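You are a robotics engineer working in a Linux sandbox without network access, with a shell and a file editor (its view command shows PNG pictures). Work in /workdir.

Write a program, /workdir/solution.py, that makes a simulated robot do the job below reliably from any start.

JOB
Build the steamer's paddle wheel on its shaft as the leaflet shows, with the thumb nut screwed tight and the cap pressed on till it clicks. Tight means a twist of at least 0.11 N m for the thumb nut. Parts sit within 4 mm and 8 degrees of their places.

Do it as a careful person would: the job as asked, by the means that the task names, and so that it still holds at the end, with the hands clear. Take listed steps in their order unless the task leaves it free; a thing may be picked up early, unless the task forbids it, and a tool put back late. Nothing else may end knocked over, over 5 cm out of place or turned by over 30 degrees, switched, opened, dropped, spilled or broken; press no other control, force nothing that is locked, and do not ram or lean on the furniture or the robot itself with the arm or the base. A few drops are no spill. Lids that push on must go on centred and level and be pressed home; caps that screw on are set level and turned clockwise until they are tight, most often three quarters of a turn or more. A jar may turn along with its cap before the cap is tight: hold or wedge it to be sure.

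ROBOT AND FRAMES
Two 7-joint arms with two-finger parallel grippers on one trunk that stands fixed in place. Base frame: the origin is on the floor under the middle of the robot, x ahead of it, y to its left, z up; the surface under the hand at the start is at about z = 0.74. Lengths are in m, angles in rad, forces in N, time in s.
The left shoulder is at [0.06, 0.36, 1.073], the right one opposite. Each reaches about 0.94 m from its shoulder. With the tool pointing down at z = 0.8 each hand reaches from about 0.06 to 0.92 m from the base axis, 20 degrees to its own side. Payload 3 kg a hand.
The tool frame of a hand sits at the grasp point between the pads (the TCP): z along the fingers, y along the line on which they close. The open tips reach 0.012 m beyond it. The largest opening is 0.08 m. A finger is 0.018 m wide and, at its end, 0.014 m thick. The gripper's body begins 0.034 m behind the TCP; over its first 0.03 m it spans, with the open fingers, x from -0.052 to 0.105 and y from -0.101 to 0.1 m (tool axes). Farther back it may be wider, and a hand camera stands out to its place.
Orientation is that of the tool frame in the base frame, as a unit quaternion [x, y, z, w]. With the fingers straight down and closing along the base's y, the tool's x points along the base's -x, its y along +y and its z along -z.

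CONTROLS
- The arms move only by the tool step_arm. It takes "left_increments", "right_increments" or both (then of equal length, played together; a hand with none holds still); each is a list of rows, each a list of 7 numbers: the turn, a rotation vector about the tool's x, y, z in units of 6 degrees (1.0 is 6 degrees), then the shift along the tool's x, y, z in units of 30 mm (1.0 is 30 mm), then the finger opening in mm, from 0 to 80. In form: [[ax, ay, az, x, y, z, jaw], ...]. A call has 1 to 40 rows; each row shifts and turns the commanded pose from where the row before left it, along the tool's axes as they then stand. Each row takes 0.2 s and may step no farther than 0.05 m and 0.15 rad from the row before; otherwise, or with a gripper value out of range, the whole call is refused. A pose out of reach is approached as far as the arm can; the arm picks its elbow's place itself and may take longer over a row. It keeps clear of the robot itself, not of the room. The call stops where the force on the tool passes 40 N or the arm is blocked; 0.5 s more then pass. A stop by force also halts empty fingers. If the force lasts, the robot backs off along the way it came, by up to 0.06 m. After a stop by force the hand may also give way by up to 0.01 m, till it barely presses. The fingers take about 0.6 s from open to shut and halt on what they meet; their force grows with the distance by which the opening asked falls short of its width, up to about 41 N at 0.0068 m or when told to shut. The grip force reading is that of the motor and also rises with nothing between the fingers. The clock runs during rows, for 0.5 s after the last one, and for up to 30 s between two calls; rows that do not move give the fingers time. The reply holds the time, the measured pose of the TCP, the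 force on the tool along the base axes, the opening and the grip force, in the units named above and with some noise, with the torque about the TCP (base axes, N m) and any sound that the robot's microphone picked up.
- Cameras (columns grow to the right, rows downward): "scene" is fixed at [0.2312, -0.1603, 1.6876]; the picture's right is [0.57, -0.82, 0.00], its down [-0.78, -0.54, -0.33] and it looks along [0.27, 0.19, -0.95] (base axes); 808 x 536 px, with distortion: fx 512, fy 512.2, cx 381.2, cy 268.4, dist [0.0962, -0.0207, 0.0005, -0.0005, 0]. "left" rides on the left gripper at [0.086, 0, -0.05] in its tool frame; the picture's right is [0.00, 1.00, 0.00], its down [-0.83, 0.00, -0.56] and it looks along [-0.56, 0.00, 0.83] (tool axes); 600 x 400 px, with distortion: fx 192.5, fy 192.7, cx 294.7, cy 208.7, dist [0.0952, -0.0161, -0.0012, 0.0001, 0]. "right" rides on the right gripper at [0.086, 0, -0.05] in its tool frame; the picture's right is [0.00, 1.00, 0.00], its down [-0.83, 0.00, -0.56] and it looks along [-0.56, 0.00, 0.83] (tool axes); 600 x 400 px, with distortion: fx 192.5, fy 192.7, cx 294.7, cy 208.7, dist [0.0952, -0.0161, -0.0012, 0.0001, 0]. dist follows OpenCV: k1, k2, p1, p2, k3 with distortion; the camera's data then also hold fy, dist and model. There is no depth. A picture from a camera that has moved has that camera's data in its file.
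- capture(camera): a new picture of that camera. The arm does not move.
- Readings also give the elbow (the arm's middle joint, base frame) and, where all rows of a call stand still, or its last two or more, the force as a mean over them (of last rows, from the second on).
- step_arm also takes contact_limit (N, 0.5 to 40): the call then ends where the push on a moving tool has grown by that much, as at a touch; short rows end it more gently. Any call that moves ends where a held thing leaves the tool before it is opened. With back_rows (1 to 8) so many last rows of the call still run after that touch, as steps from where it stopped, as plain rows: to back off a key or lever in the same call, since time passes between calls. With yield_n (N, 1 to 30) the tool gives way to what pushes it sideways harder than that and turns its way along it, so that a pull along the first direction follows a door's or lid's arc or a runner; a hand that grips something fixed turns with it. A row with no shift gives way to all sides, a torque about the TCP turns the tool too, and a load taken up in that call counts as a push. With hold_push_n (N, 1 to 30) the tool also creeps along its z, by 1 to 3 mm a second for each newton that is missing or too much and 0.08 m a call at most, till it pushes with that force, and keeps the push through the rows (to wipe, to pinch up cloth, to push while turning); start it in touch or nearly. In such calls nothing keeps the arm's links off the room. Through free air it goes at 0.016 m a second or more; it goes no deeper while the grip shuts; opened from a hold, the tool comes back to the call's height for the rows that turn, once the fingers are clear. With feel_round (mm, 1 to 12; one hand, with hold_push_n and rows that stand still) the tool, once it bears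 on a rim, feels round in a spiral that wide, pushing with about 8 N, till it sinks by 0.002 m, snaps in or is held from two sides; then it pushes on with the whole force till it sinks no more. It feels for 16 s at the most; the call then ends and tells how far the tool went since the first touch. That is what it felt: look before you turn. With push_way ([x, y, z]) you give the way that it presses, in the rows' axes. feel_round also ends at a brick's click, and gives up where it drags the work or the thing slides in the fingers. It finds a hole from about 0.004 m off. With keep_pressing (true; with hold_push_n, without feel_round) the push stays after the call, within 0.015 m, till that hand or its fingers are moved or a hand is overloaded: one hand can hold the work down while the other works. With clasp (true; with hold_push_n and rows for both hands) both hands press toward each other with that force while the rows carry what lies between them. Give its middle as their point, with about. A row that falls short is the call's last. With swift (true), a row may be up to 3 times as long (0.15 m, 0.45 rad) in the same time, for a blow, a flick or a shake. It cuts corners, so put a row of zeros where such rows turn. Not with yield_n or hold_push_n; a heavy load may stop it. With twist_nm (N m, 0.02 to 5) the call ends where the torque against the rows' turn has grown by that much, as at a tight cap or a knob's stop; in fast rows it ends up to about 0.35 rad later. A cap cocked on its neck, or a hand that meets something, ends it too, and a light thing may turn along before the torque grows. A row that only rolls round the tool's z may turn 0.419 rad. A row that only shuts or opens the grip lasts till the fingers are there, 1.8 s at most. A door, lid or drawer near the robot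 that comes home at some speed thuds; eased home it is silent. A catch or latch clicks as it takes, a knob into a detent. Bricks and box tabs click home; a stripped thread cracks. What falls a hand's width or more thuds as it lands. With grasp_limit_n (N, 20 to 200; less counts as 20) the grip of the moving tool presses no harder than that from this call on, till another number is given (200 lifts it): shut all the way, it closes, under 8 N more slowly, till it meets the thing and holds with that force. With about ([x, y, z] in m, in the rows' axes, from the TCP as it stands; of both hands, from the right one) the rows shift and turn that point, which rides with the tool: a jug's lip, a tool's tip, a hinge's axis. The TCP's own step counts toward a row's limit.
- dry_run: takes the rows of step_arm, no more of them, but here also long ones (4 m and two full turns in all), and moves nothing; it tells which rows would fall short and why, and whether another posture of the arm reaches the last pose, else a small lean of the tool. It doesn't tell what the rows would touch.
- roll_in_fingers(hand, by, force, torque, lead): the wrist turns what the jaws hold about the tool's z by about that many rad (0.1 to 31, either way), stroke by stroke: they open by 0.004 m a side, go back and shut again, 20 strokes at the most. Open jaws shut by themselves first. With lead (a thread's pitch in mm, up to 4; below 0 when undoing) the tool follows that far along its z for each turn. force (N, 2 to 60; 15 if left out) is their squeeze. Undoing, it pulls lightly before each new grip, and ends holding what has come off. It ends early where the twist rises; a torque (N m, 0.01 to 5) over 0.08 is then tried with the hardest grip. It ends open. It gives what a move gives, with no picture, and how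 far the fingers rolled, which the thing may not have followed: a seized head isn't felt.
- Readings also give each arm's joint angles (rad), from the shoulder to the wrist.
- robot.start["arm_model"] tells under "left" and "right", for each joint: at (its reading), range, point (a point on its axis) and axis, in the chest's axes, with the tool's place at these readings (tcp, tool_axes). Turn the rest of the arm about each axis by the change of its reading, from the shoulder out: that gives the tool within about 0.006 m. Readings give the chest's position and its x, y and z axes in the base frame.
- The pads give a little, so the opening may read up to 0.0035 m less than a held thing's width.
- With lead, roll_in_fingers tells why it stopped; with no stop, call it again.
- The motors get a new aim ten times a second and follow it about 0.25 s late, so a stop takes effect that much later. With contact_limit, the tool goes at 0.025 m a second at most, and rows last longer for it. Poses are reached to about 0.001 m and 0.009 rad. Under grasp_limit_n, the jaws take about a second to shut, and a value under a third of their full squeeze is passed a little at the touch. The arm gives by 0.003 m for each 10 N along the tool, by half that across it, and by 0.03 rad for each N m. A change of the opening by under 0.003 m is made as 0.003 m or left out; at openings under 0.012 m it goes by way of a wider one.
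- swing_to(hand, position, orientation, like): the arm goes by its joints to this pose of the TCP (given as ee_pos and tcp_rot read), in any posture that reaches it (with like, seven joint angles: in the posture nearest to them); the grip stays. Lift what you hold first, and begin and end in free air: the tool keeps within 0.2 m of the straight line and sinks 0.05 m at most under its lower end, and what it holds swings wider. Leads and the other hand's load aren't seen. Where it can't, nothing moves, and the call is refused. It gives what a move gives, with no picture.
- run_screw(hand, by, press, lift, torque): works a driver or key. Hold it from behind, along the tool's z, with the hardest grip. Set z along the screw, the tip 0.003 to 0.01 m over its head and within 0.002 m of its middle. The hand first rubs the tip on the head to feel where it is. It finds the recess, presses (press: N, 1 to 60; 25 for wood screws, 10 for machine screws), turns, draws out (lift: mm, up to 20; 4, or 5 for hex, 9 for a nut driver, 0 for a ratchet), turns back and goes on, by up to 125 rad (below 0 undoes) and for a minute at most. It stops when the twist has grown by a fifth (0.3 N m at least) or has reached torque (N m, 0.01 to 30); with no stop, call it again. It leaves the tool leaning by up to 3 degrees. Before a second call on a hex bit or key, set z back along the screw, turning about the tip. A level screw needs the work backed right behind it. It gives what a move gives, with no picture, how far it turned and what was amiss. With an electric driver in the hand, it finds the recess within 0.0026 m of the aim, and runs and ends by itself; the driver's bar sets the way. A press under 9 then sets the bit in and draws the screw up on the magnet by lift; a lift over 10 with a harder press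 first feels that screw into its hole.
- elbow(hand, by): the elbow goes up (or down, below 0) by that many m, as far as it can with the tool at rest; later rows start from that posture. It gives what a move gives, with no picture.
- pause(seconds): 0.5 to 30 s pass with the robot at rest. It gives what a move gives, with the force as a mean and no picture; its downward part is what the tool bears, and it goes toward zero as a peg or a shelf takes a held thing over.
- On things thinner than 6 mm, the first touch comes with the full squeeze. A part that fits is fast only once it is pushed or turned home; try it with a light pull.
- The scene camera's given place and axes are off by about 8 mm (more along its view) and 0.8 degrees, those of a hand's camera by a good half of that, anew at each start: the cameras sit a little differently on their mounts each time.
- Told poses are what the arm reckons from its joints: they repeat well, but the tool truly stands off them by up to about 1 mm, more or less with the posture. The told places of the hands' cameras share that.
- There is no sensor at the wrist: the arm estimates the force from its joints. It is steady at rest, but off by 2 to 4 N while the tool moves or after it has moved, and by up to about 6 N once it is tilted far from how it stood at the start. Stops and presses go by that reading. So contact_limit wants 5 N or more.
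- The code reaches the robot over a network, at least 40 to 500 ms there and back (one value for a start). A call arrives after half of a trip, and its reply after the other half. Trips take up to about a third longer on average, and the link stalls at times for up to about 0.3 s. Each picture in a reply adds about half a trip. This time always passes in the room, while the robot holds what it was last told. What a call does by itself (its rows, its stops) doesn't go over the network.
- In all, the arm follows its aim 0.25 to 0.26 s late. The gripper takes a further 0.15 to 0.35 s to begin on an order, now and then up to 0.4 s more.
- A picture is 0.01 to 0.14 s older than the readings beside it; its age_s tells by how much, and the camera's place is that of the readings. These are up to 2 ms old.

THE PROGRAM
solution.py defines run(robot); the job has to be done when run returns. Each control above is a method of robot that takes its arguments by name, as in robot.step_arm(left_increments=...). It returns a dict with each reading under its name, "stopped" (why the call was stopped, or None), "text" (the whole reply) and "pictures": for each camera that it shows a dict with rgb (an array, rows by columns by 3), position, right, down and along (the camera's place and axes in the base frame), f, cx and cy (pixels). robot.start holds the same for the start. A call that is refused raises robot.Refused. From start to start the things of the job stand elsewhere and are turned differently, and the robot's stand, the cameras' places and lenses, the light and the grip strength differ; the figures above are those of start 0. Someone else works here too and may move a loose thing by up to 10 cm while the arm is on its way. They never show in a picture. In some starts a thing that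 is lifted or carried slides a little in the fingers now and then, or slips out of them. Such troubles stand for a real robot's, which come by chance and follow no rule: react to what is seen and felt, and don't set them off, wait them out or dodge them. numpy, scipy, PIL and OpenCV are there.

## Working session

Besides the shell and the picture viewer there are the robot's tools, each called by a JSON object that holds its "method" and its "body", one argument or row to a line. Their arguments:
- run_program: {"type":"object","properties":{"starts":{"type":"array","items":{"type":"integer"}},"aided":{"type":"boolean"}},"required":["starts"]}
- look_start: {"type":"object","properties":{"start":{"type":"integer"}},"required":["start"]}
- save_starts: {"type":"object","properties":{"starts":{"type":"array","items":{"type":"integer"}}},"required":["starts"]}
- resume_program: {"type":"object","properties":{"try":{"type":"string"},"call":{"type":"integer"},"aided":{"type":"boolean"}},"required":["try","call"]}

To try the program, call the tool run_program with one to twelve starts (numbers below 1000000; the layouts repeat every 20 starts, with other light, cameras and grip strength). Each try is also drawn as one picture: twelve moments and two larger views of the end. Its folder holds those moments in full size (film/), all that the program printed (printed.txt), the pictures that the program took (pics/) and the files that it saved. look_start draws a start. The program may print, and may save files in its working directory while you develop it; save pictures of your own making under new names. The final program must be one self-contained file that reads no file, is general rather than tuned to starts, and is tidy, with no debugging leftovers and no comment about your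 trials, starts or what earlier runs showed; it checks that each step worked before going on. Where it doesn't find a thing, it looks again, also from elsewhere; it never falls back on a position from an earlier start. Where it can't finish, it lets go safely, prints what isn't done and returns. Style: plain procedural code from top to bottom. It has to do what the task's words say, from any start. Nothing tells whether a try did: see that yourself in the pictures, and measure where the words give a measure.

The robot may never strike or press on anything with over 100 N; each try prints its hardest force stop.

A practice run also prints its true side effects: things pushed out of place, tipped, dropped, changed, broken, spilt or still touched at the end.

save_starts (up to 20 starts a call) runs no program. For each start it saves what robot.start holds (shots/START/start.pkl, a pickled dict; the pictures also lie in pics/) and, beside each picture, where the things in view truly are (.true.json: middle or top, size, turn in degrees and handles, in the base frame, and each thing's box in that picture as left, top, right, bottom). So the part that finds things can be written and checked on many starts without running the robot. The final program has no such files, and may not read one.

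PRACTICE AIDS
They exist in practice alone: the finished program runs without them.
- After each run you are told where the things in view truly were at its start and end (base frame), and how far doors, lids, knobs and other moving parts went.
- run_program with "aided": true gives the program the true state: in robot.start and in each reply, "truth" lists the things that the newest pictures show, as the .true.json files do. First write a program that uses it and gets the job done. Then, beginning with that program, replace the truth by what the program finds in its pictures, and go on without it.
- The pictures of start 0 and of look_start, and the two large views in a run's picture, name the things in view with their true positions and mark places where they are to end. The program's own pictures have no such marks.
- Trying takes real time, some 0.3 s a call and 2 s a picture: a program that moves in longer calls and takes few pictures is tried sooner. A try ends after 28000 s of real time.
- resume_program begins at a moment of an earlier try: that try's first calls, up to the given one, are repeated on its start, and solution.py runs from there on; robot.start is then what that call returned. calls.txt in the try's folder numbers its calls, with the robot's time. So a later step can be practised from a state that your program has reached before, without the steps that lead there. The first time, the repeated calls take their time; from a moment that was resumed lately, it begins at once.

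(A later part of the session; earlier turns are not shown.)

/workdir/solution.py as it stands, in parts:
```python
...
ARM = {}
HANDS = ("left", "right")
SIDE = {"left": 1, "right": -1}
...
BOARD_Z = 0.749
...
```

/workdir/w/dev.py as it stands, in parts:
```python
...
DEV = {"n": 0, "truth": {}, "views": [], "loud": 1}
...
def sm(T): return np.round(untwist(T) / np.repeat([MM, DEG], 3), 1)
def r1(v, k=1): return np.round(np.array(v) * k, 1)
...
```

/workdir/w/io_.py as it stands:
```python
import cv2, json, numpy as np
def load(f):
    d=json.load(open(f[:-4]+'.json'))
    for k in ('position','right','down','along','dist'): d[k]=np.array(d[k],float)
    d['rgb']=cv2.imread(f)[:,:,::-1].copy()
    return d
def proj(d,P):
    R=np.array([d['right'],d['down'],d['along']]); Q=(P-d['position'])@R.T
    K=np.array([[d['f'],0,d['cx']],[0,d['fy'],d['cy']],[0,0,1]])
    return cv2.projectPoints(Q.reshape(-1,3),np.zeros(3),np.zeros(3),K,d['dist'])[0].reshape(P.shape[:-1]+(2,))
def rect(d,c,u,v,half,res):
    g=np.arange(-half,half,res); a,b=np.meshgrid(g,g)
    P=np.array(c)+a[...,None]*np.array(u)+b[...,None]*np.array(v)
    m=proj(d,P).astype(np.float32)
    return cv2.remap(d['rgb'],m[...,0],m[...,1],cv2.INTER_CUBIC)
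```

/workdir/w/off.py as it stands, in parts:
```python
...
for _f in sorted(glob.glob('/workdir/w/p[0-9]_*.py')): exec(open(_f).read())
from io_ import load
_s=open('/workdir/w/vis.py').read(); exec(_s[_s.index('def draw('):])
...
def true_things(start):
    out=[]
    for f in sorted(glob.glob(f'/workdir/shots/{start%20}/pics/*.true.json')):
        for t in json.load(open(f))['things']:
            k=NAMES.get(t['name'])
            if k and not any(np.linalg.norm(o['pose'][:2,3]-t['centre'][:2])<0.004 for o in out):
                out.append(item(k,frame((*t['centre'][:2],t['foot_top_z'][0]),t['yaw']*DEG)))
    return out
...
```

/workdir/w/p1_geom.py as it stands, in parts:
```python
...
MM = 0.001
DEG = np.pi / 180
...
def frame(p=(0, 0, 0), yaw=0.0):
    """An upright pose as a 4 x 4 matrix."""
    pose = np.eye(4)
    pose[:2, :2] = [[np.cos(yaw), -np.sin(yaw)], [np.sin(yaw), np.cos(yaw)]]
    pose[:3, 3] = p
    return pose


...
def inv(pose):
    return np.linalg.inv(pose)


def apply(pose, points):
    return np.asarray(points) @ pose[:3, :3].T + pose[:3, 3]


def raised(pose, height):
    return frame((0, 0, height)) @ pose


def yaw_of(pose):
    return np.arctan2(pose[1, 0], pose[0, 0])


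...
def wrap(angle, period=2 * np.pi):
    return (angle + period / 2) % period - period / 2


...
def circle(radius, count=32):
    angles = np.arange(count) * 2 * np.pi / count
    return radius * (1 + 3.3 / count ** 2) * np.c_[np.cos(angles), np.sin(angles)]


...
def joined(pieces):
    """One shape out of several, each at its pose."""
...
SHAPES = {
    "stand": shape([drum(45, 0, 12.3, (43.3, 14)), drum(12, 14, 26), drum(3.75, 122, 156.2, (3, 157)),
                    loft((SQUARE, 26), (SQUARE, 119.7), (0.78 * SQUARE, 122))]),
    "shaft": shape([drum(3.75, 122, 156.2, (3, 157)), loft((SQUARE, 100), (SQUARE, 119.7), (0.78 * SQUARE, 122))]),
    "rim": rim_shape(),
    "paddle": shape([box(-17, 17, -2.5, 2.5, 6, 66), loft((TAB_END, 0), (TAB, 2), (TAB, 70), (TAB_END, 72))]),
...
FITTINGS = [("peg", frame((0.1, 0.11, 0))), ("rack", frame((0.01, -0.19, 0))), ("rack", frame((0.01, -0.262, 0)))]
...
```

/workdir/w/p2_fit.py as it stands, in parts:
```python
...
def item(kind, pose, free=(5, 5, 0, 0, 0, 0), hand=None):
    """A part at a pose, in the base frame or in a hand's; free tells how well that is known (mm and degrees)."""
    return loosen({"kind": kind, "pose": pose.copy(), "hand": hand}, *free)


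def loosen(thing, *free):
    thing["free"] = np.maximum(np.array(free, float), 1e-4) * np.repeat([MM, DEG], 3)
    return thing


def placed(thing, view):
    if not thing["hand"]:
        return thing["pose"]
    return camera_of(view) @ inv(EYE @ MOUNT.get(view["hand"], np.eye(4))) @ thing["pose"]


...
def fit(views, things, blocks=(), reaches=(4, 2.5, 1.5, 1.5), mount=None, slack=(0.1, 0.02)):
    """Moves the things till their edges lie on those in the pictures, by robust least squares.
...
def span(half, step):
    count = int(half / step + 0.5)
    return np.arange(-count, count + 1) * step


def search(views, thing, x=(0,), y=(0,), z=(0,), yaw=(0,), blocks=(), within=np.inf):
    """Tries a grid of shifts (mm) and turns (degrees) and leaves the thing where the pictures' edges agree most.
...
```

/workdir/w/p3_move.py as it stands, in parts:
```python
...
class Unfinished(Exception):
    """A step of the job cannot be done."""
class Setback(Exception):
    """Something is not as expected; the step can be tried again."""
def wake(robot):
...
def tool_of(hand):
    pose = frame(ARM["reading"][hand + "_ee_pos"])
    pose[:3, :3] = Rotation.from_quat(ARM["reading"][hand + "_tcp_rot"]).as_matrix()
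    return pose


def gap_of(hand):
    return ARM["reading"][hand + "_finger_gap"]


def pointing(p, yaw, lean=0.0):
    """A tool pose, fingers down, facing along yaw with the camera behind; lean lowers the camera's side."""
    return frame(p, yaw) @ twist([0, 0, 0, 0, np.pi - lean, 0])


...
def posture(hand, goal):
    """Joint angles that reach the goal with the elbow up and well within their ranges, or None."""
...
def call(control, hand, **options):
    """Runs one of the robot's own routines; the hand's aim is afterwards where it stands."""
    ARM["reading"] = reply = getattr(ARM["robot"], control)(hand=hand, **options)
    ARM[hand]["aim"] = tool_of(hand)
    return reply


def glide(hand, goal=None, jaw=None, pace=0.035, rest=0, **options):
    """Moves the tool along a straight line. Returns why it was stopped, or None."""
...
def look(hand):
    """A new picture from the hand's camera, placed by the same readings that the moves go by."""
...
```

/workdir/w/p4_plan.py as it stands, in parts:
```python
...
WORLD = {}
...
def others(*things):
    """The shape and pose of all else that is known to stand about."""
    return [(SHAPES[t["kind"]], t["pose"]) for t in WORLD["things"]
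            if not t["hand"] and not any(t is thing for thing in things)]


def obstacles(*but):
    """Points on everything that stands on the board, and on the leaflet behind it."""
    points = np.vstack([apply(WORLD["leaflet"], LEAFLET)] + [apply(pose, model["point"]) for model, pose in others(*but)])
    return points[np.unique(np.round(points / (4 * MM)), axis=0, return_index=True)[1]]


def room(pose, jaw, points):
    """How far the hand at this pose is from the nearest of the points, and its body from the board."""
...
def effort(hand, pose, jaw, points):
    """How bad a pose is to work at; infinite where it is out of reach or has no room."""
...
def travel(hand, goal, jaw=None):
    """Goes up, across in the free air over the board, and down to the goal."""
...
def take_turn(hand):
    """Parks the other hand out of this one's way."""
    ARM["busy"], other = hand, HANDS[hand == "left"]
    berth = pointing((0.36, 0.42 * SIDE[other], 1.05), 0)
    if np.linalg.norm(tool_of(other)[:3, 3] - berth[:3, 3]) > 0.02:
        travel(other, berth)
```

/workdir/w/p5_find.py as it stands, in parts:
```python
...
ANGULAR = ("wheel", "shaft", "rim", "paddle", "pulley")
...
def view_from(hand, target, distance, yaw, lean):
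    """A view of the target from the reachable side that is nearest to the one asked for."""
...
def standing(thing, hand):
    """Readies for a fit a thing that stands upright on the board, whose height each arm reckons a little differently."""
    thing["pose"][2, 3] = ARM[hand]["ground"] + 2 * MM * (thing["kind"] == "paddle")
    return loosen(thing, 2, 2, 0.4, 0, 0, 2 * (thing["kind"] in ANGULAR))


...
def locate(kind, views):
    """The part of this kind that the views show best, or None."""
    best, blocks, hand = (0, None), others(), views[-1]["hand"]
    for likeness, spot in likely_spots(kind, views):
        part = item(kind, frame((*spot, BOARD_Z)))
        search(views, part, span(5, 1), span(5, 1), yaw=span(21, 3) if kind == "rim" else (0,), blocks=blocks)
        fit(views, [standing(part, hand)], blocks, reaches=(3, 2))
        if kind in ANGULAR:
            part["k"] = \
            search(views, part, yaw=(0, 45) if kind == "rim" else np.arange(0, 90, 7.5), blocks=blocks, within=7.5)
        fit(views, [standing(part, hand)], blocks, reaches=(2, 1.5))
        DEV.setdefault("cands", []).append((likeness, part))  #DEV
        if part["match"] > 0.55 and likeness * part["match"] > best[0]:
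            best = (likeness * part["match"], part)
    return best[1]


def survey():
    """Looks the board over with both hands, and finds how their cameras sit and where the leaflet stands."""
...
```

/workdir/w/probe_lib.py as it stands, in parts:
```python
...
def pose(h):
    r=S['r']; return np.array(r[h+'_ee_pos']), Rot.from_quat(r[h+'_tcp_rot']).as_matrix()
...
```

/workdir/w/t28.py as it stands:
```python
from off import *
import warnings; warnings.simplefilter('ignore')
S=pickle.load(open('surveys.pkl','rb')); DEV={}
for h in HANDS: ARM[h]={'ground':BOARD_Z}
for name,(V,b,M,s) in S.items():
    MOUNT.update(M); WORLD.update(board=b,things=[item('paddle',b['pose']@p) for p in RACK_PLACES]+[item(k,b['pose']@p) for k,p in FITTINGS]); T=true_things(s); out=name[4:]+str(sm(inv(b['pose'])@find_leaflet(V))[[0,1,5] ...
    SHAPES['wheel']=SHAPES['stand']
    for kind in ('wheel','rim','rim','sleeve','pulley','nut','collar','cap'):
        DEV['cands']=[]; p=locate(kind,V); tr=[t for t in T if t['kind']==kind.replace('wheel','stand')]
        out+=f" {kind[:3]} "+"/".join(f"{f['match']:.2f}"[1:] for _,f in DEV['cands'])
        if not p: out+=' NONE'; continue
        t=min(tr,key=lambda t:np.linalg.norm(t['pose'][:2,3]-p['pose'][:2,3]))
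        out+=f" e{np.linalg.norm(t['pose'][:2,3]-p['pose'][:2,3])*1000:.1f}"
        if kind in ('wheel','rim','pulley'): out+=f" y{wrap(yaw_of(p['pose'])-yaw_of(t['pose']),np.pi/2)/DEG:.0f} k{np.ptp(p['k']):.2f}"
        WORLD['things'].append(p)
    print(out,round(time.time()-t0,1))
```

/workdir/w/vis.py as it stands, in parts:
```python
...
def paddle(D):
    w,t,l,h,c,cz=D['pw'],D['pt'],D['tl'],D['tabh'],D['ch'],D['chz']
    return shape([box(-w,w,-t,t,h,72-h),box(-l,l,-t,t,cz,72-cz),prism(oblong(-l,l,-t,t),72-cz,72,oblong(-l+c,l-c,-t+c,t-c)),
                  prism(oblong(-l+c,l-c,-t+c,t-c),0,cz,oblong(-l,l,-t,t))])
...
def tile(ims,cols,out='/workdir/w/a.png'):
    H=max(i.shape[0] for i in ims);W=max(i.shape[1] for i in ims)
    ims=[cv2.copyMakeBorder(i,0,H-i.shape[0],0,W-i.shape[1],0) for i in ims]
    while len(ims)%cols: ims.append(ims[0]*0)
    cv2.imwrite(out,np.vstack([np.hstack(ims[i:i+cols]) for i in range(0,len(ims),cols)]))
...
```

```bash
cd /workdir/w; cat >> p5_find.py <<'E'


def look_for(kind, near):
    """Looks from more and more places, beginning near a point, till a part of this kind is seen."""
    spots = apply(WORLD["board"]["pose"], [(x, y, 0) for x in (-0.07, 0.07) for y in (-0.2, 0, 0.2)])
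    views = []
    for spot in [near] + sorted(spots, key=lambda s: np.linalg.norm(s - near)):
        hand = ARM["busy"] if SIDE[ARM["busy"]] * spot[1] > -0.12 else HANDS[int(spot[1] < 0)]
        take_turn(hand)
        views += [view_from(hand, spot, 0.28, yaw * DEG, -15 * DEG) for yaw in (-60, 60)]
        part = locate(kind, views[-4:])
        if part:
            return part
    raise Unfinished(f"the {kind} is nowhere to be seen")


def sight(views, thing, held=(), reach=4, turn=6):
    """Finds a standing thing anew in close views, along with what the hand holds. Tells whether it is there."""
    hand, blocks = views[-1]["hand"], others(thing)
    if reach:
        in_hand = [(SHAPES[part["kind"]], placed(part, views[-1])) for part in held]
        search(views[-1:], standing(thing, hand), span(reach, 1), span(reach, 1),
               yaw=span(turn * (thing["kind"] in ANGULAR), 1.5), blocks=blocks + in_hand)
    fit(views, [standing(thing, hand), *held], blocks, reaches=(4, 2.5, 1.5, 1.5) if reach else (2, 1.5))
    if thing["kind"] in ("rim", "wheel") and thing["match"] > 0.6:
        ARM[hand]["ground"] = np.clip(thing["pose"][2, 3], BOARD_Z - 2 * MM, BOARD_Z + 2 * MM)
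    standing(thing, hand)
    return thing["match"] > 0.6
E
cat > p6_job.py <<'E'


# ---------------------------------------------------------------- handling the parts

# For each kind of part: the height of the grip over its foot and its width there (mm), and the turn that repeats it.
GRIP = {"rim": (20, 25, 90), "sleeve": (49, 22, 0), "paddle": (64, 5, 180), "pulley": (14.5, 44, 90),
        "collar": (14, 22, 0), "nut": (17, 26, 0), "cap": (15.5, 16, 0)}
SEAT = {"rim": 26, "sleeve": 44, "top rim": 92, "pulley": 110, "collar": 122, "nut": 132, "cap": 148}
SLOTS = [frame(yaw=n * np.pi / 4) @ frame((48 * MM, 0, 26 * MM)) for n in range(8)]
SHAFT_TIP = 0.157
PADDLE_LEAN = 18 * DEG
HARD = 5


def built(kind):
    return [seat for other, seat in WORLD["built"] if other == kind]


def grasp_pose(part, yaw):
    return pointing(apply(part["pose"], (0, 0, GRIP[part["kind"]][0] * MM)), yaw, PADDLE_LEAN * (part["kind"] == "paddle"))


def crowded(pose, points, rimmed):
    """Whether the stand at this pose, with or without a rim on it, would touch any of the points."""
    away = np.linalg.norm(points[:, :2] - pose[:2, 3], axis=1)
    return (away < np.where(rimmed & (points[:, 2] > BOARD_Z + 0.023), 0.071, 0.047)).any()


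def plan_grasp(part):
    """How hard the part is to take and bring to the wheel, and the hand and yaw that do it best."""
    kind, wheel = part["kind"], WORLD["wheel"]
    radius = np.linalg.norm(SHAPES[kind]["point"][:, :2], axis=1).max()
    covered = built("rim") and np.linalg.norm((part["pose"] - wheel["pose"])[:2, 3]) < radius + 0.07
    if covered or crowded(wheel["pose"], obstacles(wheel), True):
        return np.inf, None, 0
    points = obstacles(part)
    turns = {"paddle": (0, 180), "rim": np.arange(22.5, 360, 45)}.get(kind, np.arange(0, 360, 15))
    plans = []
    for hand in ("right",) if kind == "paddle" else HANDS:
        at_wheel = effort(hand, pointing(apply(wheel["pose"], (0, 0, SHAFT_TIP + 0.04)), 0), 40, points)
        for yaw in yaw_of(part["pose"]) + np.array(turns) * DEG:
            at_part = effort(hand, grasp_pose(part, yaw), GRIP[kind][1] + 12, points)
            plans.append((at_part + at_wheel + 0.3 * (hand != ARM["busy"]), hand, yaw))
    return min(plans)


def move_wheel(goal):
    """Lifts the stand a little by its shaft and sets it down at the goal."""
    wheel, points = WORLD["wheel"], obstacles(WORLD["wheel"])
    height, width = (0.143, 26) if built("nut") else (0.147, 7.5)
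    shift, turn = (goal - wheel["pose"])[:3, 3] * (1, 1, 0), wrap(yaw_of(goal) - yaw_of(wheel["pose"]))

    def grip(yaw, share=0.0):
        return pointing(apply(wheel["pose"], (0, 0, height)) + share * shift, yaw + share * turn)

    def cost(hand, yaw):
        efforts = [effort(hand, grip(yaw, share), 40, points) for share in (0, 0.5, 1)]
        if np.isinf(max(efforts)) or abs(posture(hand, grip(yaw, 1))[6] - posture(hand, grip(yaw))[6]) > abs(turn) + 1:
            return np.inf
        return max(efforts) + (hand != ARM["busy"])

    hard, hand, yaw = min((cost(hand, yaw), hand, yaw) for hand in HANDS for yaw in span(180, 20) * DEG)
    if np.isinf(hard):
        raise Unfinished("the stand cannot be moved")
    note("move wheel", hand, r1(shift, 1000), r1(turn / DEG))  #DEV
    take_turn(hand)
    travel(hand, raised(grip(yaw), 0.045), jaw=width + 14)
    if not sight([look(hand)], wheel):
        raise Setback("the stand is not where it was")
    before = wheel["pose"]
    if glide(hand, grip(yaw), pace=0.01, contact_limit=8):
        raise Setback("the fingers met something at the shaft")
    glide(hand, jaw=0)
    in_hand = inv(tool_of(hand)) @ before
    for share, pace in ((0, 0.003), (0.5, 0.008), (1, 0.008)):
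        if glide(hand, raised(grip(yaw, share), 0.007), pace=pace):
            break
    glide(hand, raised(ARM[hand]["aim"], grip(yaw)[2, 3] - ARM[hand]["aim"][2, 3]), pace=0.002)
    glide(hand, jaw=width + 14)
    wheel["pose"] = frame((tool_of(hand) @ in_hand)[:3, 3], yaw_of(tool_of(hand) @ in_hand))
    glide(hand, raised(ARM[hand]["aim"], 0.045), pace=0.02)
    found = sight([look(hand)], wheel)
    WORLD["moved"] = WORLD["moved"] @ inv(before) @ wheel["pose"]
    if not found:
        raise Setback("the stand is not where it was put")


def make_room(hardness):
    """Where a step would be too hard, shifts the stand to the nearest free spot that eases it."""
    wheel, board = WORLD["wheel"], WORLD["board"]["pose"]
    here, points = wheel["pose"], obstacles(wheel)
    least, best = hardness(), here
    for distance in (0.015, 0.03, 0.05, 0.075, 0.105, 0.14):
        if least < HARD + 40 * (distance - 0.015):
            break
        for way in circle(distance, 12):
            path = [frame((*share * way, 0)) @ here for share in np.linspace(0.2, 1, 5)]
            on_board = np.abs(apply(inv(board), path[-1][:3, 3])[:2]) < np.maximum(
                np.abs(apply(inv(board), here[:3, 3])[:2]), (0.12, 0.27))
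            if on_board.all() and not any(crowded(pose, points, bool(built("rim"))) for pose in path):
                wheel["pose"] = path[-1]
                least, best = min((least, best), (hardness(), path[-1]), key=lambda pair: pair[0])
    wheel["pose"] = here
    if np.isinf(least):
        raise Unfinished("there is no room for the hand")
    if best is not here:
        move_wheel(best)


def seat_pose(seat, turn=0.0):
    return WORLD["wheel"]["pose"] @ seat @ frame(yaw=turn)


def slot_efforts():
    """How hard each of the rim's slots is to reach with a paddle."""
    points = obstacles(WORLD["wheel"])
    paddles = [item("paddle", seat_pose(slot)) for slot in SLOTS]
    return np.array([effort("right", grasp_pose(p, yaw_of(p["pose"]) + np.pi), 17, points) for p in paddles])


def next_slot():
    """The free slot that the right hand reaches best; the stand is turned if it reaches none well."""
    free = [n for n, slot in enumerate(SLOTS) if not any(np.allclose(slot, seat) for seat in built("paddle"))]
    efforts = slot_efforts()
    easy = efforts < efforts.min() + 1
    steps = 0
    if not easy[free].any():
        steps = max(range(-3, 5), key=lambda k: (np.roll(easy, -k)[free].sum(), -abs(k)))
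        move_wheel(WORLD["wheel"]["pose"] @ frame(yaw=steps * np.pi / 4))
    return SLOTS[min(free, key=lambda n: efforts[(n + steps) % 8])]


def holding(part):
    """Whether the fingers are still as far apart as the part is wide."""
    return -3.5 < gap_of(part["hand"]) / MM - GRIP[part["kind"]][1] < 1.5


def pick(part):
    """Takes the part from where it stands, and notes how it sits in the fingers."""
    kind = part["kind"]
    height, width, _ = GRIP[kind]
    hard, hand, yaw = plan_grasp(part)
    if np.isinf(hard):
        raise Setback(f"there is no room to take the {kind}")
    note("pick", kind, hand, r1(hard), r1(yaw / DEG))  #DEV
    take_turn(hand)
    travel(hand, raised(grasp_pose(part, yaw), 0.05), jaw=width + 12)
    views = [look(hand)]
    if not sight(views, part):
        raise Setback(f"the {kind} is not where it was")
    if kind == "paddle":
        yaw += wrap(yaw_of(part["pose"]) - yaw, np.pi)
        part["pose"] = frame(part["pose"][:3, 3], yaw + np.pi)
    goal = grasp_pose(part, yaw)
    glide(hand, raised(goal, 0.018))
    if glide(hand, goal, pace=0.005, contact_limit=8):
        raise Setback(f"the fingers met something at the {kind}")
    views.append(look(hand))
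    if not sight(views, part, reach=0):
        raise Setback(f"the {kind} is not between the fingers")
    glide(hand, jaw=0)
    part.update(pose=inv(tool_of(hand)) @ part["pose"], hand=hand)
    part["pose"][1, 3] -= apply(part["pose"], (0, 0, height * MM))[1]
    ARM[hand]["load"] = part
    if holding(part):
        glide(hand, raised(ARM[hand]["aim"], 0.012), pace=0.006)
    if not holding(part):
        raise Setback(f"the {kind} is not in the fingers")


def sight_shaft(views, held):
    """Corrects the bare stand's place by the top of its shaft."""
    wheel, hand = WORLD["wheel"], views[-1]["hand"]
    shaft = standing(item("shaft", wheel["pose"]), hand)
    search(views[:1], shaft, span(3, 0.5), span(3, 0.5), blocks=[(SHAPES[held["kind"]], placed(held, views[0]))])
    fit(views, [shaft, held], reaches=(2.5, 1.5, 1.5))
    wheel["pose"] = shaft["pose"]


def plan_seat(part, seat):
    """The turn about its own axis at which the held part is best brought to its seat."""
    if part["kind"] == "paddle":
        return 0.0
    points = obstacles(WORLD["wheel"])
    over = frame((0, 0, max(seat[2, 3], 0.1)))
    return min(np.arange(0, 360, GRIP[part["kind"]][2] or 15) * DEG,
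               key=lambda turn: effort(part["hand"], seat_pose(over, turn) @ inv(part["pose"]), 40, points))


def foot_height(part):
    """How high the held part's foot is over the stand's."""
    return (inv(WORLD["wheel"]["pose"]) @ tool_of(part["hand"]) @ part["pose"])[2, 3]


def lower(part, seat, depth):
    """Brings the held part over its seat, steering by pictures of both, and lowers its foot to that height."""
    hand, wheel, turn = part["hand"], WORLD["wheel"], plan_seat(part, seat)
    entry = seat[2, 3] + 6 * MM if part["kind"] == "paddle" else SHAFT_TIP

    def over(height):
        return raised(seat_pose(seat, turn), height - seat[2, 3]) @ inv(part["pose"])

    travel(hand, over(entry + 0.03))
    for attempt in range(3):
        loosen(part, 0.6, 0.2, 0.4, 0.3, 0.3, 1 * (part["kind"] in ANGULAR))
        if not holding(part):
            raise Setback(f"the {part['kind']} has left the fingers")
        views = [look(hand)]
        if not sight(views, wheel, [part]):
            raise Setback("the stand is not where it was")
        glide(hand, over(entry + 0.014), pace=0.01)
        views.append(look(hand))
        if built("rim"):
            sight(views, wheel, [part], reach=0)
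        else:
            sight_shaft(views, part)
        glide(hand, over(entry + 0.004), pace=0.005)
        glide(hand, over(depth), pace=0.005, contact_limit=7)
        note("lowered", part["kind"], r1(foot_height(part), 1000), "of", r1(depth, 1000))  #DEV
        if foot_height(part) < depth + 2.5 * MM:
            return turn
        glide(hand, over(entry + 0.03), pace=0.01)
    raise Setback(f"the {part['kind']} does not go on")


def let_go(hand, rise=0.04):
    part = ARM[hand]["load"]
    glide(hand, jaw=GRIP[part["kind"]][1] + 12)
    part.update(pose=tool_of(hand) @ part["pose"], hand=None)
    ARM[hand]["load"] = None
    glide(hand, raised(ARM[hand]["aim"], rise), pace=0.02)


def height_over_seat(part, seat, turn, hand):
    """Looks how far over its seat a part on the wheel has stayed; None if it is not seen there."""
    views, blocks = [look(hand)], others(part, WORLD["wheel"])
    part["pose"] = seat_pose(seat, turn)
    search(views, part, z=np.arange(-2, 34 if part["kind"] != "sleeve" else 82, 1.0), blocks=others(part))
    loosen(part, 1, 1, 2, 2, 2, 3 * (part["kind"] in ANGULAR))
    fit(views, [standing(WORLD["wheel"], hand), part], blocks)
    note("on wheel", sm(inv(seat_pose(seat, turn)) @ part["pose"]), r1(part["match"] * 100))  #DEV
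    return (inv(seat_pose(seat)) @ part["pose"])[2, 3] if part["match"] > 0.5 else None


def build_in(part, seat):
    WORLD["things"] = [thing for thing in WORLD["things"] if thing is not part]
    WORLD["built"].append((part["kind"], seat))
    SHAPES["wheel"] = joined(WORLD["built"])


def screw_down(nut):
    """Runs the nut down its thread and turns it on till it takes the stand round with it."""
    hand, wheel = nut["hand"], WORLD["wheel"]
    yaw = yaw_of(ARM[hand]["aim"]) + np.pi
    for _ in range(6):
        reply = call("roll_in_fingers", hand, by=25, lead=1.25, force=15, torque=0.16)
        if not reply["stopped"]:
            continue
        ARM[hand]["jaw"], before = 40.0, wheel["pose"]
        grip = apply(wheel["pose"], (0, 0, (SEAT["nut"] + GRIP["nut"][0]) * MM))
        glide(hand, pointing(grip, yaw + 20 * DEG))
        glide(hand, jaw=0)
        for turn in (5, -10, -25):
            glide(hand, pointing(grip, yaw + turn * DEG))
            sight([look(hand)], wheel, reach=1, turn=16)
            note("tighten", turn, r1(yaw_of(inv(before) @ wheel["pose"]) / DEG))  #DEV
            if yaw_of(inv(before) @ wheel["pose"]) < -7 * DEG:
                WORLD["moved"] = WORLD["moved"] @ inv(before) @ wheel["pose"]
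                return
    raise Unfinished("the thumb nut does not come tight")


def press_home(cap):
    """Pushes the cap down the shaft, harder each time, till it is heard to click."""
    hand = cap["hand"]
    for limit in (12, 20, 30):
        glide(hand, raised(ARM[hand]["aim"], -0.012), pace=0.002, contact_limit=limit)
        note("cap", limit, r1(foot_height(cap), 1000))  #DEV
        if any(word in ARM["reading"]["text"] for word in ("snap", "click")):
            return


def fit_part(name):
    """One step of the leaflet: takes the part, sets it in its place and sees that it sits there."""
    kind = name.split()[-1]
    parts = [thing for thing in WORLD["things"] if thing["kind"] == kind]
    if kind == "rim":
        parts = [min(parts, key=lambda part: np.linalg.norm((part["pose"] - WORLD["wheel"]["pose"])[:2, 3]))]
    make_room(lambda: min(plan_grasp(part)[0] for part in parts) + (slot_efforts().min() if kind == "paddle" else 0))
    seat = next_slot() if kind == "paddle" else frame((0, 0, SEAT[name] * MM))
    part = min(parts, key=lambda part: plan_grasp(part)[0])
    pick(part)
    hand = part["hand"]
    depth = {"paddle": seat[2, 3], "nut": 0.1395, "cap": 0.1495}.get(kind, max(seat[2, 3], 0.125 - GRIP[kind][0] * MM))
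    turn = lower(part, seat, depth)
    if kind == "nut":
        screw_down(part)
    if kind == "cap":
        press_home(part)
    let_go(hand)
    height = height_over_seat(part, seat, turn, hand)
    if height is None or height > 2.5 * MM:
        raise Setback(f"the {name} does not sit in its place")
    build_in(part, seat)


# ---------------------------------------------------------------- the job

STEPS = ["rim", "sleeve"] + ["paddle"] * 8 + ["top rim", "pulley", "collar", "nut", "cap"]


def take_stock():
    views = survey()
    WORLD.update(built=[("stand", np.eye(4))], moved=np.eye(4))
    SHAPES["wheel"] = joined(WORLD["built"])
    for kind in ("wheel", "rim", "rim", "sleeve", "pulley", "nut", "collar", "cap"):
        WORLD["things"].append(locate(kind, views) or look_for(kind, WORLD["board"]["pose"][:3, 3]))
        if kind == "wheel":
            WORLD["wheel"] = WORLD["things"][-1]


def put_back():
    """Returns the stand to where it stood, if it was shifted or turned by much."""
    if np.linalg.norm(WORLD["moved"][:2, 3]) > 0.02 or abs(yaw_of(WORLD["moved"])) > 20 * DEG:
        move_wheel(WORLD["wheel"]["pose"] @ inv(WORLD["moved"]))
E
python3 t28.py
```

```text
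Traceback (most recent call last):
  File "/workdir/w/t28.py", line 9, in <module>
    DEV['cands']=[]; p=locate(kind,V); tr=[t for t in T if t['kind']==kind.replace('wheel','stand')]
                       ~~~~~~^^^^^^^^
  File "<string>", line 139, in locate
NameError: name 'DEV' is not defined. Did you mean: 'DEG'?
```

```bash
cd /workdir/w; sed -i 's/^from io_ import load/from io_ import load\nDEV={}\ndef note(*a): pass\ndef r1(v, k=1): return np.round(np.array(v) * k, 1)/' off.py; sed -i "s/; DEV={}//" t28.py; python3 t28.py
```

```text
start101[197.  80.   2.] whe .89/.16/.28 e0.7 y-2 k0.08 rim .93/.94 e0.8 y0 k0.17 rim .94 e0.2 y0 k0.11 sle .97/.42 e0.3 pul .88/.36/.26 e0.6 y-4 k0.28 nut .80 e0.6 col .86/.30/.29 e0.6 cap .96/.00/.45 e0.3 19.0
start103[198.   6.  -1.] whe .82/.23/.23 e0.6 y4 k0.10 rim .87/.81 e0.5 y0 k0.16 rim .81 e0.4 y0 k0.15 sle .94/.40/.27 e0.3 pul .86/.25/.13 e0.5 y-2 k0.22 nut .72 e0.7 col .84/.11/.33 e0.6 cap .96/.48/.44 e0.2 21.4
start104[225. -34.  -2.] whe .84/.15/.10 e1.3 y2 k0.10 rim .88/.84 e1.0 y-0 k0.15 rim .84 e0.9 y-0 k0.19 sle .97/.26/.27 e0.9 pul .85/.15/.15 e0.8 y-3 k0.26 nut .77 e0.5 col .83/.16/.12 e1.3 cap .97/.00/.00 e2.0 21.3
start105[244. -46.  -4.] whe .83/.21/.18 e0.0 y-0 k0.08 rim .88/.92 e0.2 y-0 k0.22 rim .92 e0.4 y0 k0.16 sle .99 e0.4 pul .88/.33/.19 e0.5 y-3 k0.25 nut .82 e0.4 col .85/.38/.31 e0.6 cap .99/.73/.00 e0.5 20.2
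start112[224. -64.   6.] whe .87/.09/.15 e0.4 y-1 k0.06 rim .95/.94 e0.3 y-1 k0.30 rim .94 e0.2 y0 k0.26 sle .99/.31/.21 e0.6 pul .94/.11/.12 e0.5 y-6 k0.32 nut .89 e0.5 col .93/.35/.09 e0.7 cap .00/.60/.62 e0.5 21.9
start113[220.  42.  -9.] whe .82/.21/.28 e0.5 y2 k0.11 rim .93/.92 e0.8 y0 k0.26 rim .92 e0.3 y-0 k0.20 sle .95/.32 e0.3 pul .84/.27/.29 e0.5 y-1 k0.31 nut .83 e0.4 col .76/.18/.16 e0.9 cap .98/.00/.51 e0.3 22.1
start116[226.  40. -11.] whe .75/.14/.28 e0.8 y-1 k0.10 rim .86/.83 e0.8 y0 k0.21 rim .84 e0.4 y0 k0.20 sle .72/.44/.36 e3.5 pul .79/.20/.15 e1.7 y2 k0.28 nut .71 e0.9 col .67/.23/.26 e0.9 cap .74/.00/.33 e1.1 22.1
start117[210.  19.  -8.] whe .84/.21/.23 e0.3 y1 k0.11 rim .86/.90 e0.3 y-0 k0.20 rim .89 e0.3 y-0 k0.23 sle .00/.24/.28 e1.1 pul .89/.11/.16 e0.8 y4 k0.26 nut .81 e0.4 col .84/.19/.14 e0.7 cap .96/.42/.53 e0.6 21.9
start0[220.  77.   3.] whe .82/.24/.24 e0.9 y1 k0.04 rim .93/.94 e0.6 y0 k0.22 rim .94 e0.7 y0 k0.23 sle .97/.32/.52 e0.5 pul .87/.19/.18 e0.2 y1 k0.26 nut .83 e0.3 col .84/.17/.44 e0.3 cap .93/.61/.61 e0.4 23.6
```

```bash
cd /workdir/w; python3 - <<'E'
s=open('p5_find.py').read()
s=s.replace('''            part["k"] = \\\n''','').replace('''        DEV.setdefault("cands", []).append((likeness, part))  #DEV\n''','')
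open('p5_find.py','w').write(s)
E
cat > t17.py <<'E'
import off
from off import *
# feasibility of the whole job in the 20 layouts, by the planner alone
class R: pass
def setup(s):
    r=R(); r.start=pickle.load(open(f'/workdir/shots/{s}/start.pkl','rb')); wake(r); ARM['busy']='left'
    T=true_things(s); P=[t for t in T if t['kind']=='paddle']
    yaw=wrap(yaw_of(P[0]['pose'])+np.pi/2,np.pi); b=frame(np.r_[np.mean([p['pose'][:2,3] for p in P],0),BOARD_Z],yaw)@frame((-.01,.226,0))
    WORLD.update(board=item('kit',b),things=[item(k,b@p) for k,p in FITTINGS]+T,built=[('stand',np.eye(4))],leaflet=b@frame((.195,0,0)),moved=np.eye(4))
    w=[t for t in T if t['kind']=='stand'][0]; w['kind']='wheel'; WORLD['wheel']=w; SHAPES['wheel']=joined(WORLD['built']); return len(P),len(T)
OUT=[]
class Stop(Exception): pass
_mw=move_wheel
def fake_turn(hand): ARM['busy']=hand; raise Stop
def move_wheel(goal):
    off.take_turn=fake_turn
    try: _mw(goal)
    except Stop: pass
    w=WORLD['wheel']; d=inv(w['pose'])@goal; OUT.append(f"MOVE({np.linalg.norm(d[:2,3])*1000:.0f},{yaw_of(d)/DEG:.0f})"); WORLD['moved']=WORLD['moved']@d; w['pose']=goal
def pick(part):
    hard,hand,yaw=plan_grasp(part); ARM['busy']=hand
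    if part['kind']=='paddle': part['pose']=frame(part['pose'][:3,3],yaw+np.pi)
    part.update(pose=inv(grasp_pose(part,yaw))@part['pose'],hand=hand); OUT.append(f"{part['kind'][:2]}{hand[0].upper()}{hard:.0f}")
def lower(part,seat,depth):
    turn=plan_seat(part,seat); e=effort(part['hand'],raised(seat_pose(seat,turn),depth-seat[2,3])@inv(part['pose']),GRIP[part['kind']][1]+12,obstacles(WORLD['wheel'])); OUT[-1]+=f"/{e:.0f}"; return turn
off.move_wheel=move_wheel; off.pick=pick; off.lower=lower
off.screw_down=off.press_home=off.let_go=lambda *a:None
off.height_over_seat=lambda *a:0
if __name__=='__main__':
  for s in map(int,sys.argv[1:]):
    n=setup(s); OUT.clear(); t0=time.time()
    try:
        for name in STEPS: fit_part(name)
        put_back()
    except Unfinished as e: OUT.append('FAIL '+name+str(e))
    print(s,n,*OUT,round(time.time()-t0),flush=True)
E
(OMP_NUM_THREADS=1 python3 t17.py 0 1 2 3 4 5 6 7 8 9 > o1.txt 2>&1 &  OMP_NUM_THREADS=1 python3 t17.py 10 11 12 13 14 15 16 17 18 19 > o2.txt 2>&1; wait); cat o1.txt o2.txt
```

```text
0 (8, 16) riR0/0 slR0/0 paR0/0 paR0/0 paR0/0 paR0/0 paR0/0 paR0/1 MOVE(0,-90) paR1/0 paR1/0 riL0/0 puL1/0 coL3/0 nuL1/0 caL0/0 MOVE(0,90) 4
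1 (8, 16) riL0/0 slL0/0 paR1/0 paR1/0 paR1/0 paR1/0 MOVE(0,180) paR1/0 paR1/0 paR1/0 paR1/0 riL1/0 puL0/0 MOVE(51,-0) coL1/0 nuL0/0 MOVE(31,-0) caL2/0 MOVE(60,-180) 9
2 (8, 16) riR0/0 slL1/0 paR1/0 paR0/0 paR0/0 paR0/0 paR1/1 paR1/1 FAIL paddlethere is no room for the hand 5
3 (8, 16) riL0/0 slR0/0 paR0/0 paR0/0 paR0/0 paR0/0 paR0/0 paR0/1 MOVE(0,-90) paR0/0 paR0/0 riL0/0 puL0/0 coR0/0 MOVE(51,0) nuR0/0 MOVE(31,0) caL2/0 MOVE(60,90) 8
4 (8, 16) MOVE(15,0) riL1/1 slR0/0 paR0/0 paR0/0 paR0/0 paR0/0 MOVE(0,180) paR0/0 paR0/0 paR0/0 paR0/0 riR0/0 puR0/0 MOVE(15,0) coR1/0 nuR0/0 FAIL capthere is no room for the hand 7
5 (8, 16) riL1/0 slL0/0 paR1/0 paR0/0 paR0/0 paR0/0 MOVE(0,180) paR0/0 paR0/0 paR1/0 paR1/0 riL1/0 puL0/0 coR0/0 MOVE(15,0) nuR3/0 caR0/0 MOVE(15,-180) 6
6 (8, 16) riL0/0 slL0/0 paR0/0 paR0/0 paR0/0 paR0/0 paR0/0 MOVE(0,-135) paR0/0 paR0/0 paR0/0 riL0/0 puR1/0 coR0/0 nuR2/0 MOVE(31,-0) caR1/0 MOVE(31,135) 8
7 (8, 16) riL0/0 slL0/0 paR0/0 paR0/0 paR0/0 paR0/0 paR0/1 paR0/1 MOVE(0,-90) paR0/0 paR0/0 riL0/0 FAIL pulleythere is no room for the hand 4
8 (8, 16) riL0/0 slL0/0 paR0/0 paR0/0 paR0/0 paR0/0 paR0/0 paR0/1 MOVE(0,-90) paR0/0 paR0/1 riL0/0 puL0/0 coL0/0 MOVE(15,0) nuL4/0 MOVE(15,0) caR1/0 MOVE(8,90) 8
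9 (8, 16) riL0/0 slL0/0 paR0/0 paR0/0 paR0/0 paR0/0 paR0/0 paR0/1 MOVE(0,-90) paR0/0 paR0/0 riL0/0 puL2/0 MOVE(31,0) coL1/0 nuL4/0 caL0/0 MOVE(31,90) 6
10 (8, 16) riL0/0 slR1/0 paR0/0 paR0/0 paR0/0 paR0/0 paR0/0 MOVE(0,-135) paR0/0 paR0/0 paR0/0 riL1/0 puL0/0 coL2/0 nuL0/0 MOVE(15,-0) caR0/0 MOVE(15,135) 7
11 (8, 16) riR0/0 slR0/0 paR0/0 paR0/0 paR0/0 paR0/0 paR0/1 paR0/1 MOVE(0,-90) paR0/0 paR0/0 riL0/0 puL0/0 coL2/0 MOVE(31,-0) nuL0/0 caL0/0 MOVE(31,90) 6
12 (8, 16) MOVE(15,0) riL0/0 slL2/0 paR1/0 paR0/0 paR0/0 paR0/0 MOVE(0,180) paR0/0 paR0/0 paR1/0 paR1/0 riR0/0 puR0/0 coL2/0 MOVE(77,0) nuL5/0 MOVE(77,0) caL0/0 MOVE(15,-180) 7
13 (8, 16) MOVE(15,0) riL0/0 slL1/0 paR0/0 paR0/0 paR0/0 paR0/0 paR0/0 MOVE(0,-135) paR0/0 paR0/0 paR0/0 riR0/0 puR0/0 MOVE(15,-0) coL4/0 MOVE(15,-0) nuR1/0 caR1/0 MOVE(37,135) 8
14 (8, 16) riL0/0 slL0/0 paR0/0 paR0/0 paR0/0 paR0/0 paR0/1 MOVE(0,-135) paR0/0 paR0/0 paR0/1 riL1/0 puL1/0 coR1/0 MOVE(15,-0) nuR0/0 caR4/0 MOVE(15,135) 6
15 (8, 16) riL0/0 slL0/0 paR0/0 paR0/0 paR0/0 paR0/0 paR0/0 paR0/1 MOVE(0,-90) paR0/0 paR0/1 riL0/0 puL0/0 coL1/0 nuL1/0 caR4/0 MOVE(0,90) 4
16 (8, 16) MOVE(15,0) riL0/0 slL0/0 paR1/0 paR0/0 paR0/0 paR0/0 MOVE(0,180) paR0/0 paR0/0 paR0/0 paR0/0 riL0/0 puL0/0 FAIL collarthere is no room for the hand 9
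17 (8, 16) riL0/0 slL0/0 paR1/0 paR0/0 paR0/0 paR0/0 paR0/1 paR0/1 MOVE(0,-90) paR0/0 paR1/0 riR0/0 MOVE(15,0) puR3/0 MOVE(15,0) coR4/0 MOVE(51,0) nuR1/0 MOVE(15,0) caR3/0 MOVE(53,90) 11
18 (8, 16) riL0/0 slL0/0 paR0/0 paR0/0 paR0/0 paR0/0 paR0/0 paR0/0 MOVE(0,-90) paR0/0 paR0/0 riR0/0 puL1/0 coL4/0 nuL0/0 MOVE(15,-0) caR2/0 MOVE(15,90) 6
19 (8, 16) riL0/0 slL0/0 paR0/0 paR0/0 paR0/0 paR0/0 MOVE(0,180) paR0/0 paR0/0 paR0/0 paR0/0 riL1/0 puL1/0 MOVE(31,0) coL5/0 MOVE(51,0) nuL1/0 caL0/0 MOVE(45,-180) 9
```

```bash
cd /workdir/w; cat > t32.py <<'E'
from t17 import *
ims=[]
for s in map(int,sys.argv[1:]):
    setup(s)
    try:
        for name in STEPS: fit_part(name)
    except Unfinished as e: pass
    B=inv(WORLD['board']['pose']); im=np.full((420,680,3),255,np.uint8)
    def px(p): p=apply(B,p)*1000; return np.c_[340-p[:,1],250-p[:,0]].astype(int)
    for t in WORLD['things']+[dict(WORLD['board'],kind='board')]:
        for u in px(apply(t['pose'],SHAPES[t['kind']]['point'])): cv2.circle(im,tuple(map(int,u)),0,(0,0,255) if t['kind']==name else (0,0,0))
    cv2.putText(im,f"{s} {name} {r1(WORLD['board']['pose'][:2,3],1000)} {yaw_of(WORLD['board']['pose'])/DEG:.0f}",(5,20),0,.6,(255,0,0),1); ims.append(im)
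    for part in WORLD['things']:
        if part['kind']==name:
            pts=obstacles(part); print(s,name,r1(apply(B,part['pose'][:3,3]),1000),r1(part['pose'][:2,3],1000))
            yaws=yaw_of(part['pose'])+np.array((0,180) if name=='paddle' else np.arange(0,360,15))*DEG
            print('  room',[round(room(grasp_pose(part,y),GRIP[name][1]+12,pts)*1000) for y in yaws]); print('  reach',[''.join('lr'[k] for k,h in enumerate(HANDS) if posture(h,grasp_pose(part,y)) is not None) for y in yaws])
    if name=='paddle': print(r1(slot_efforts()))
tile(ims,2)
E
python3 t32.py 2 4 7 16
```

```text
2 paddle [ -80.3 -189.9    2. ] [ 370. -214.]
  room [14, 1]
  reach ['l', 'r']
2 paddle [ -79.7 -262.2    2. ] [ 363. -286.]
  room [1, 40]
  reach ['l', '']
[0.8 0.2 0.1 0.1 0.2 inf inf 1. ]
4 cap [ 137.5 -223.3    0. ] [ 751. -267.]
  room [0, 0, 0, 0, 0, 0, 0, 0, 0, 0, 0, 0, 0, 0, 0, 0, 0, 0, 0, 0, 0, 0, 0, 0]
  reach ['r', 'r', 'r', 'r', 'r', 'r', 'r', 'r', 'r', 'r', 'r', 'r', 'r', 'r', 'r', 'r', '', '', '', 'r', 'r', 'r', 'r', 'r']
7 pulley [-13.  -7.   0.] [557.  12.]
  room [0, 0, 0, 0, 0, 0, 0, 0, 0, 0, 0, 0, 0, 0, 0, 0, 0, 0, 0, 0, 0, 0, 0, 0]
  reach ['lr', 'lr', 'lr', 'lr', 'l', 'l', 'l', 'l', 'lr', 'lr', 'lr', 'lr', 'lr', 'lr', 'lr', 'lr', 'lr', 'r', 'r', 'r', 'r', 'lr', 'lr', 'lr']
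16 collar [138.8 -69.7   0. ] [794.   3.]
  room [0, 0, 0, 0, 0, 0, 0, 0, 0, 0, 0, 0, 0, 0, 0, 0, 0, 0, 0, 0, 0, 0, 0, 0]
  reach ['', '', '', '', '', '', '', '', '', '', '', '', '', '', '', '', '', '', '', '', '', '', '', '']
```

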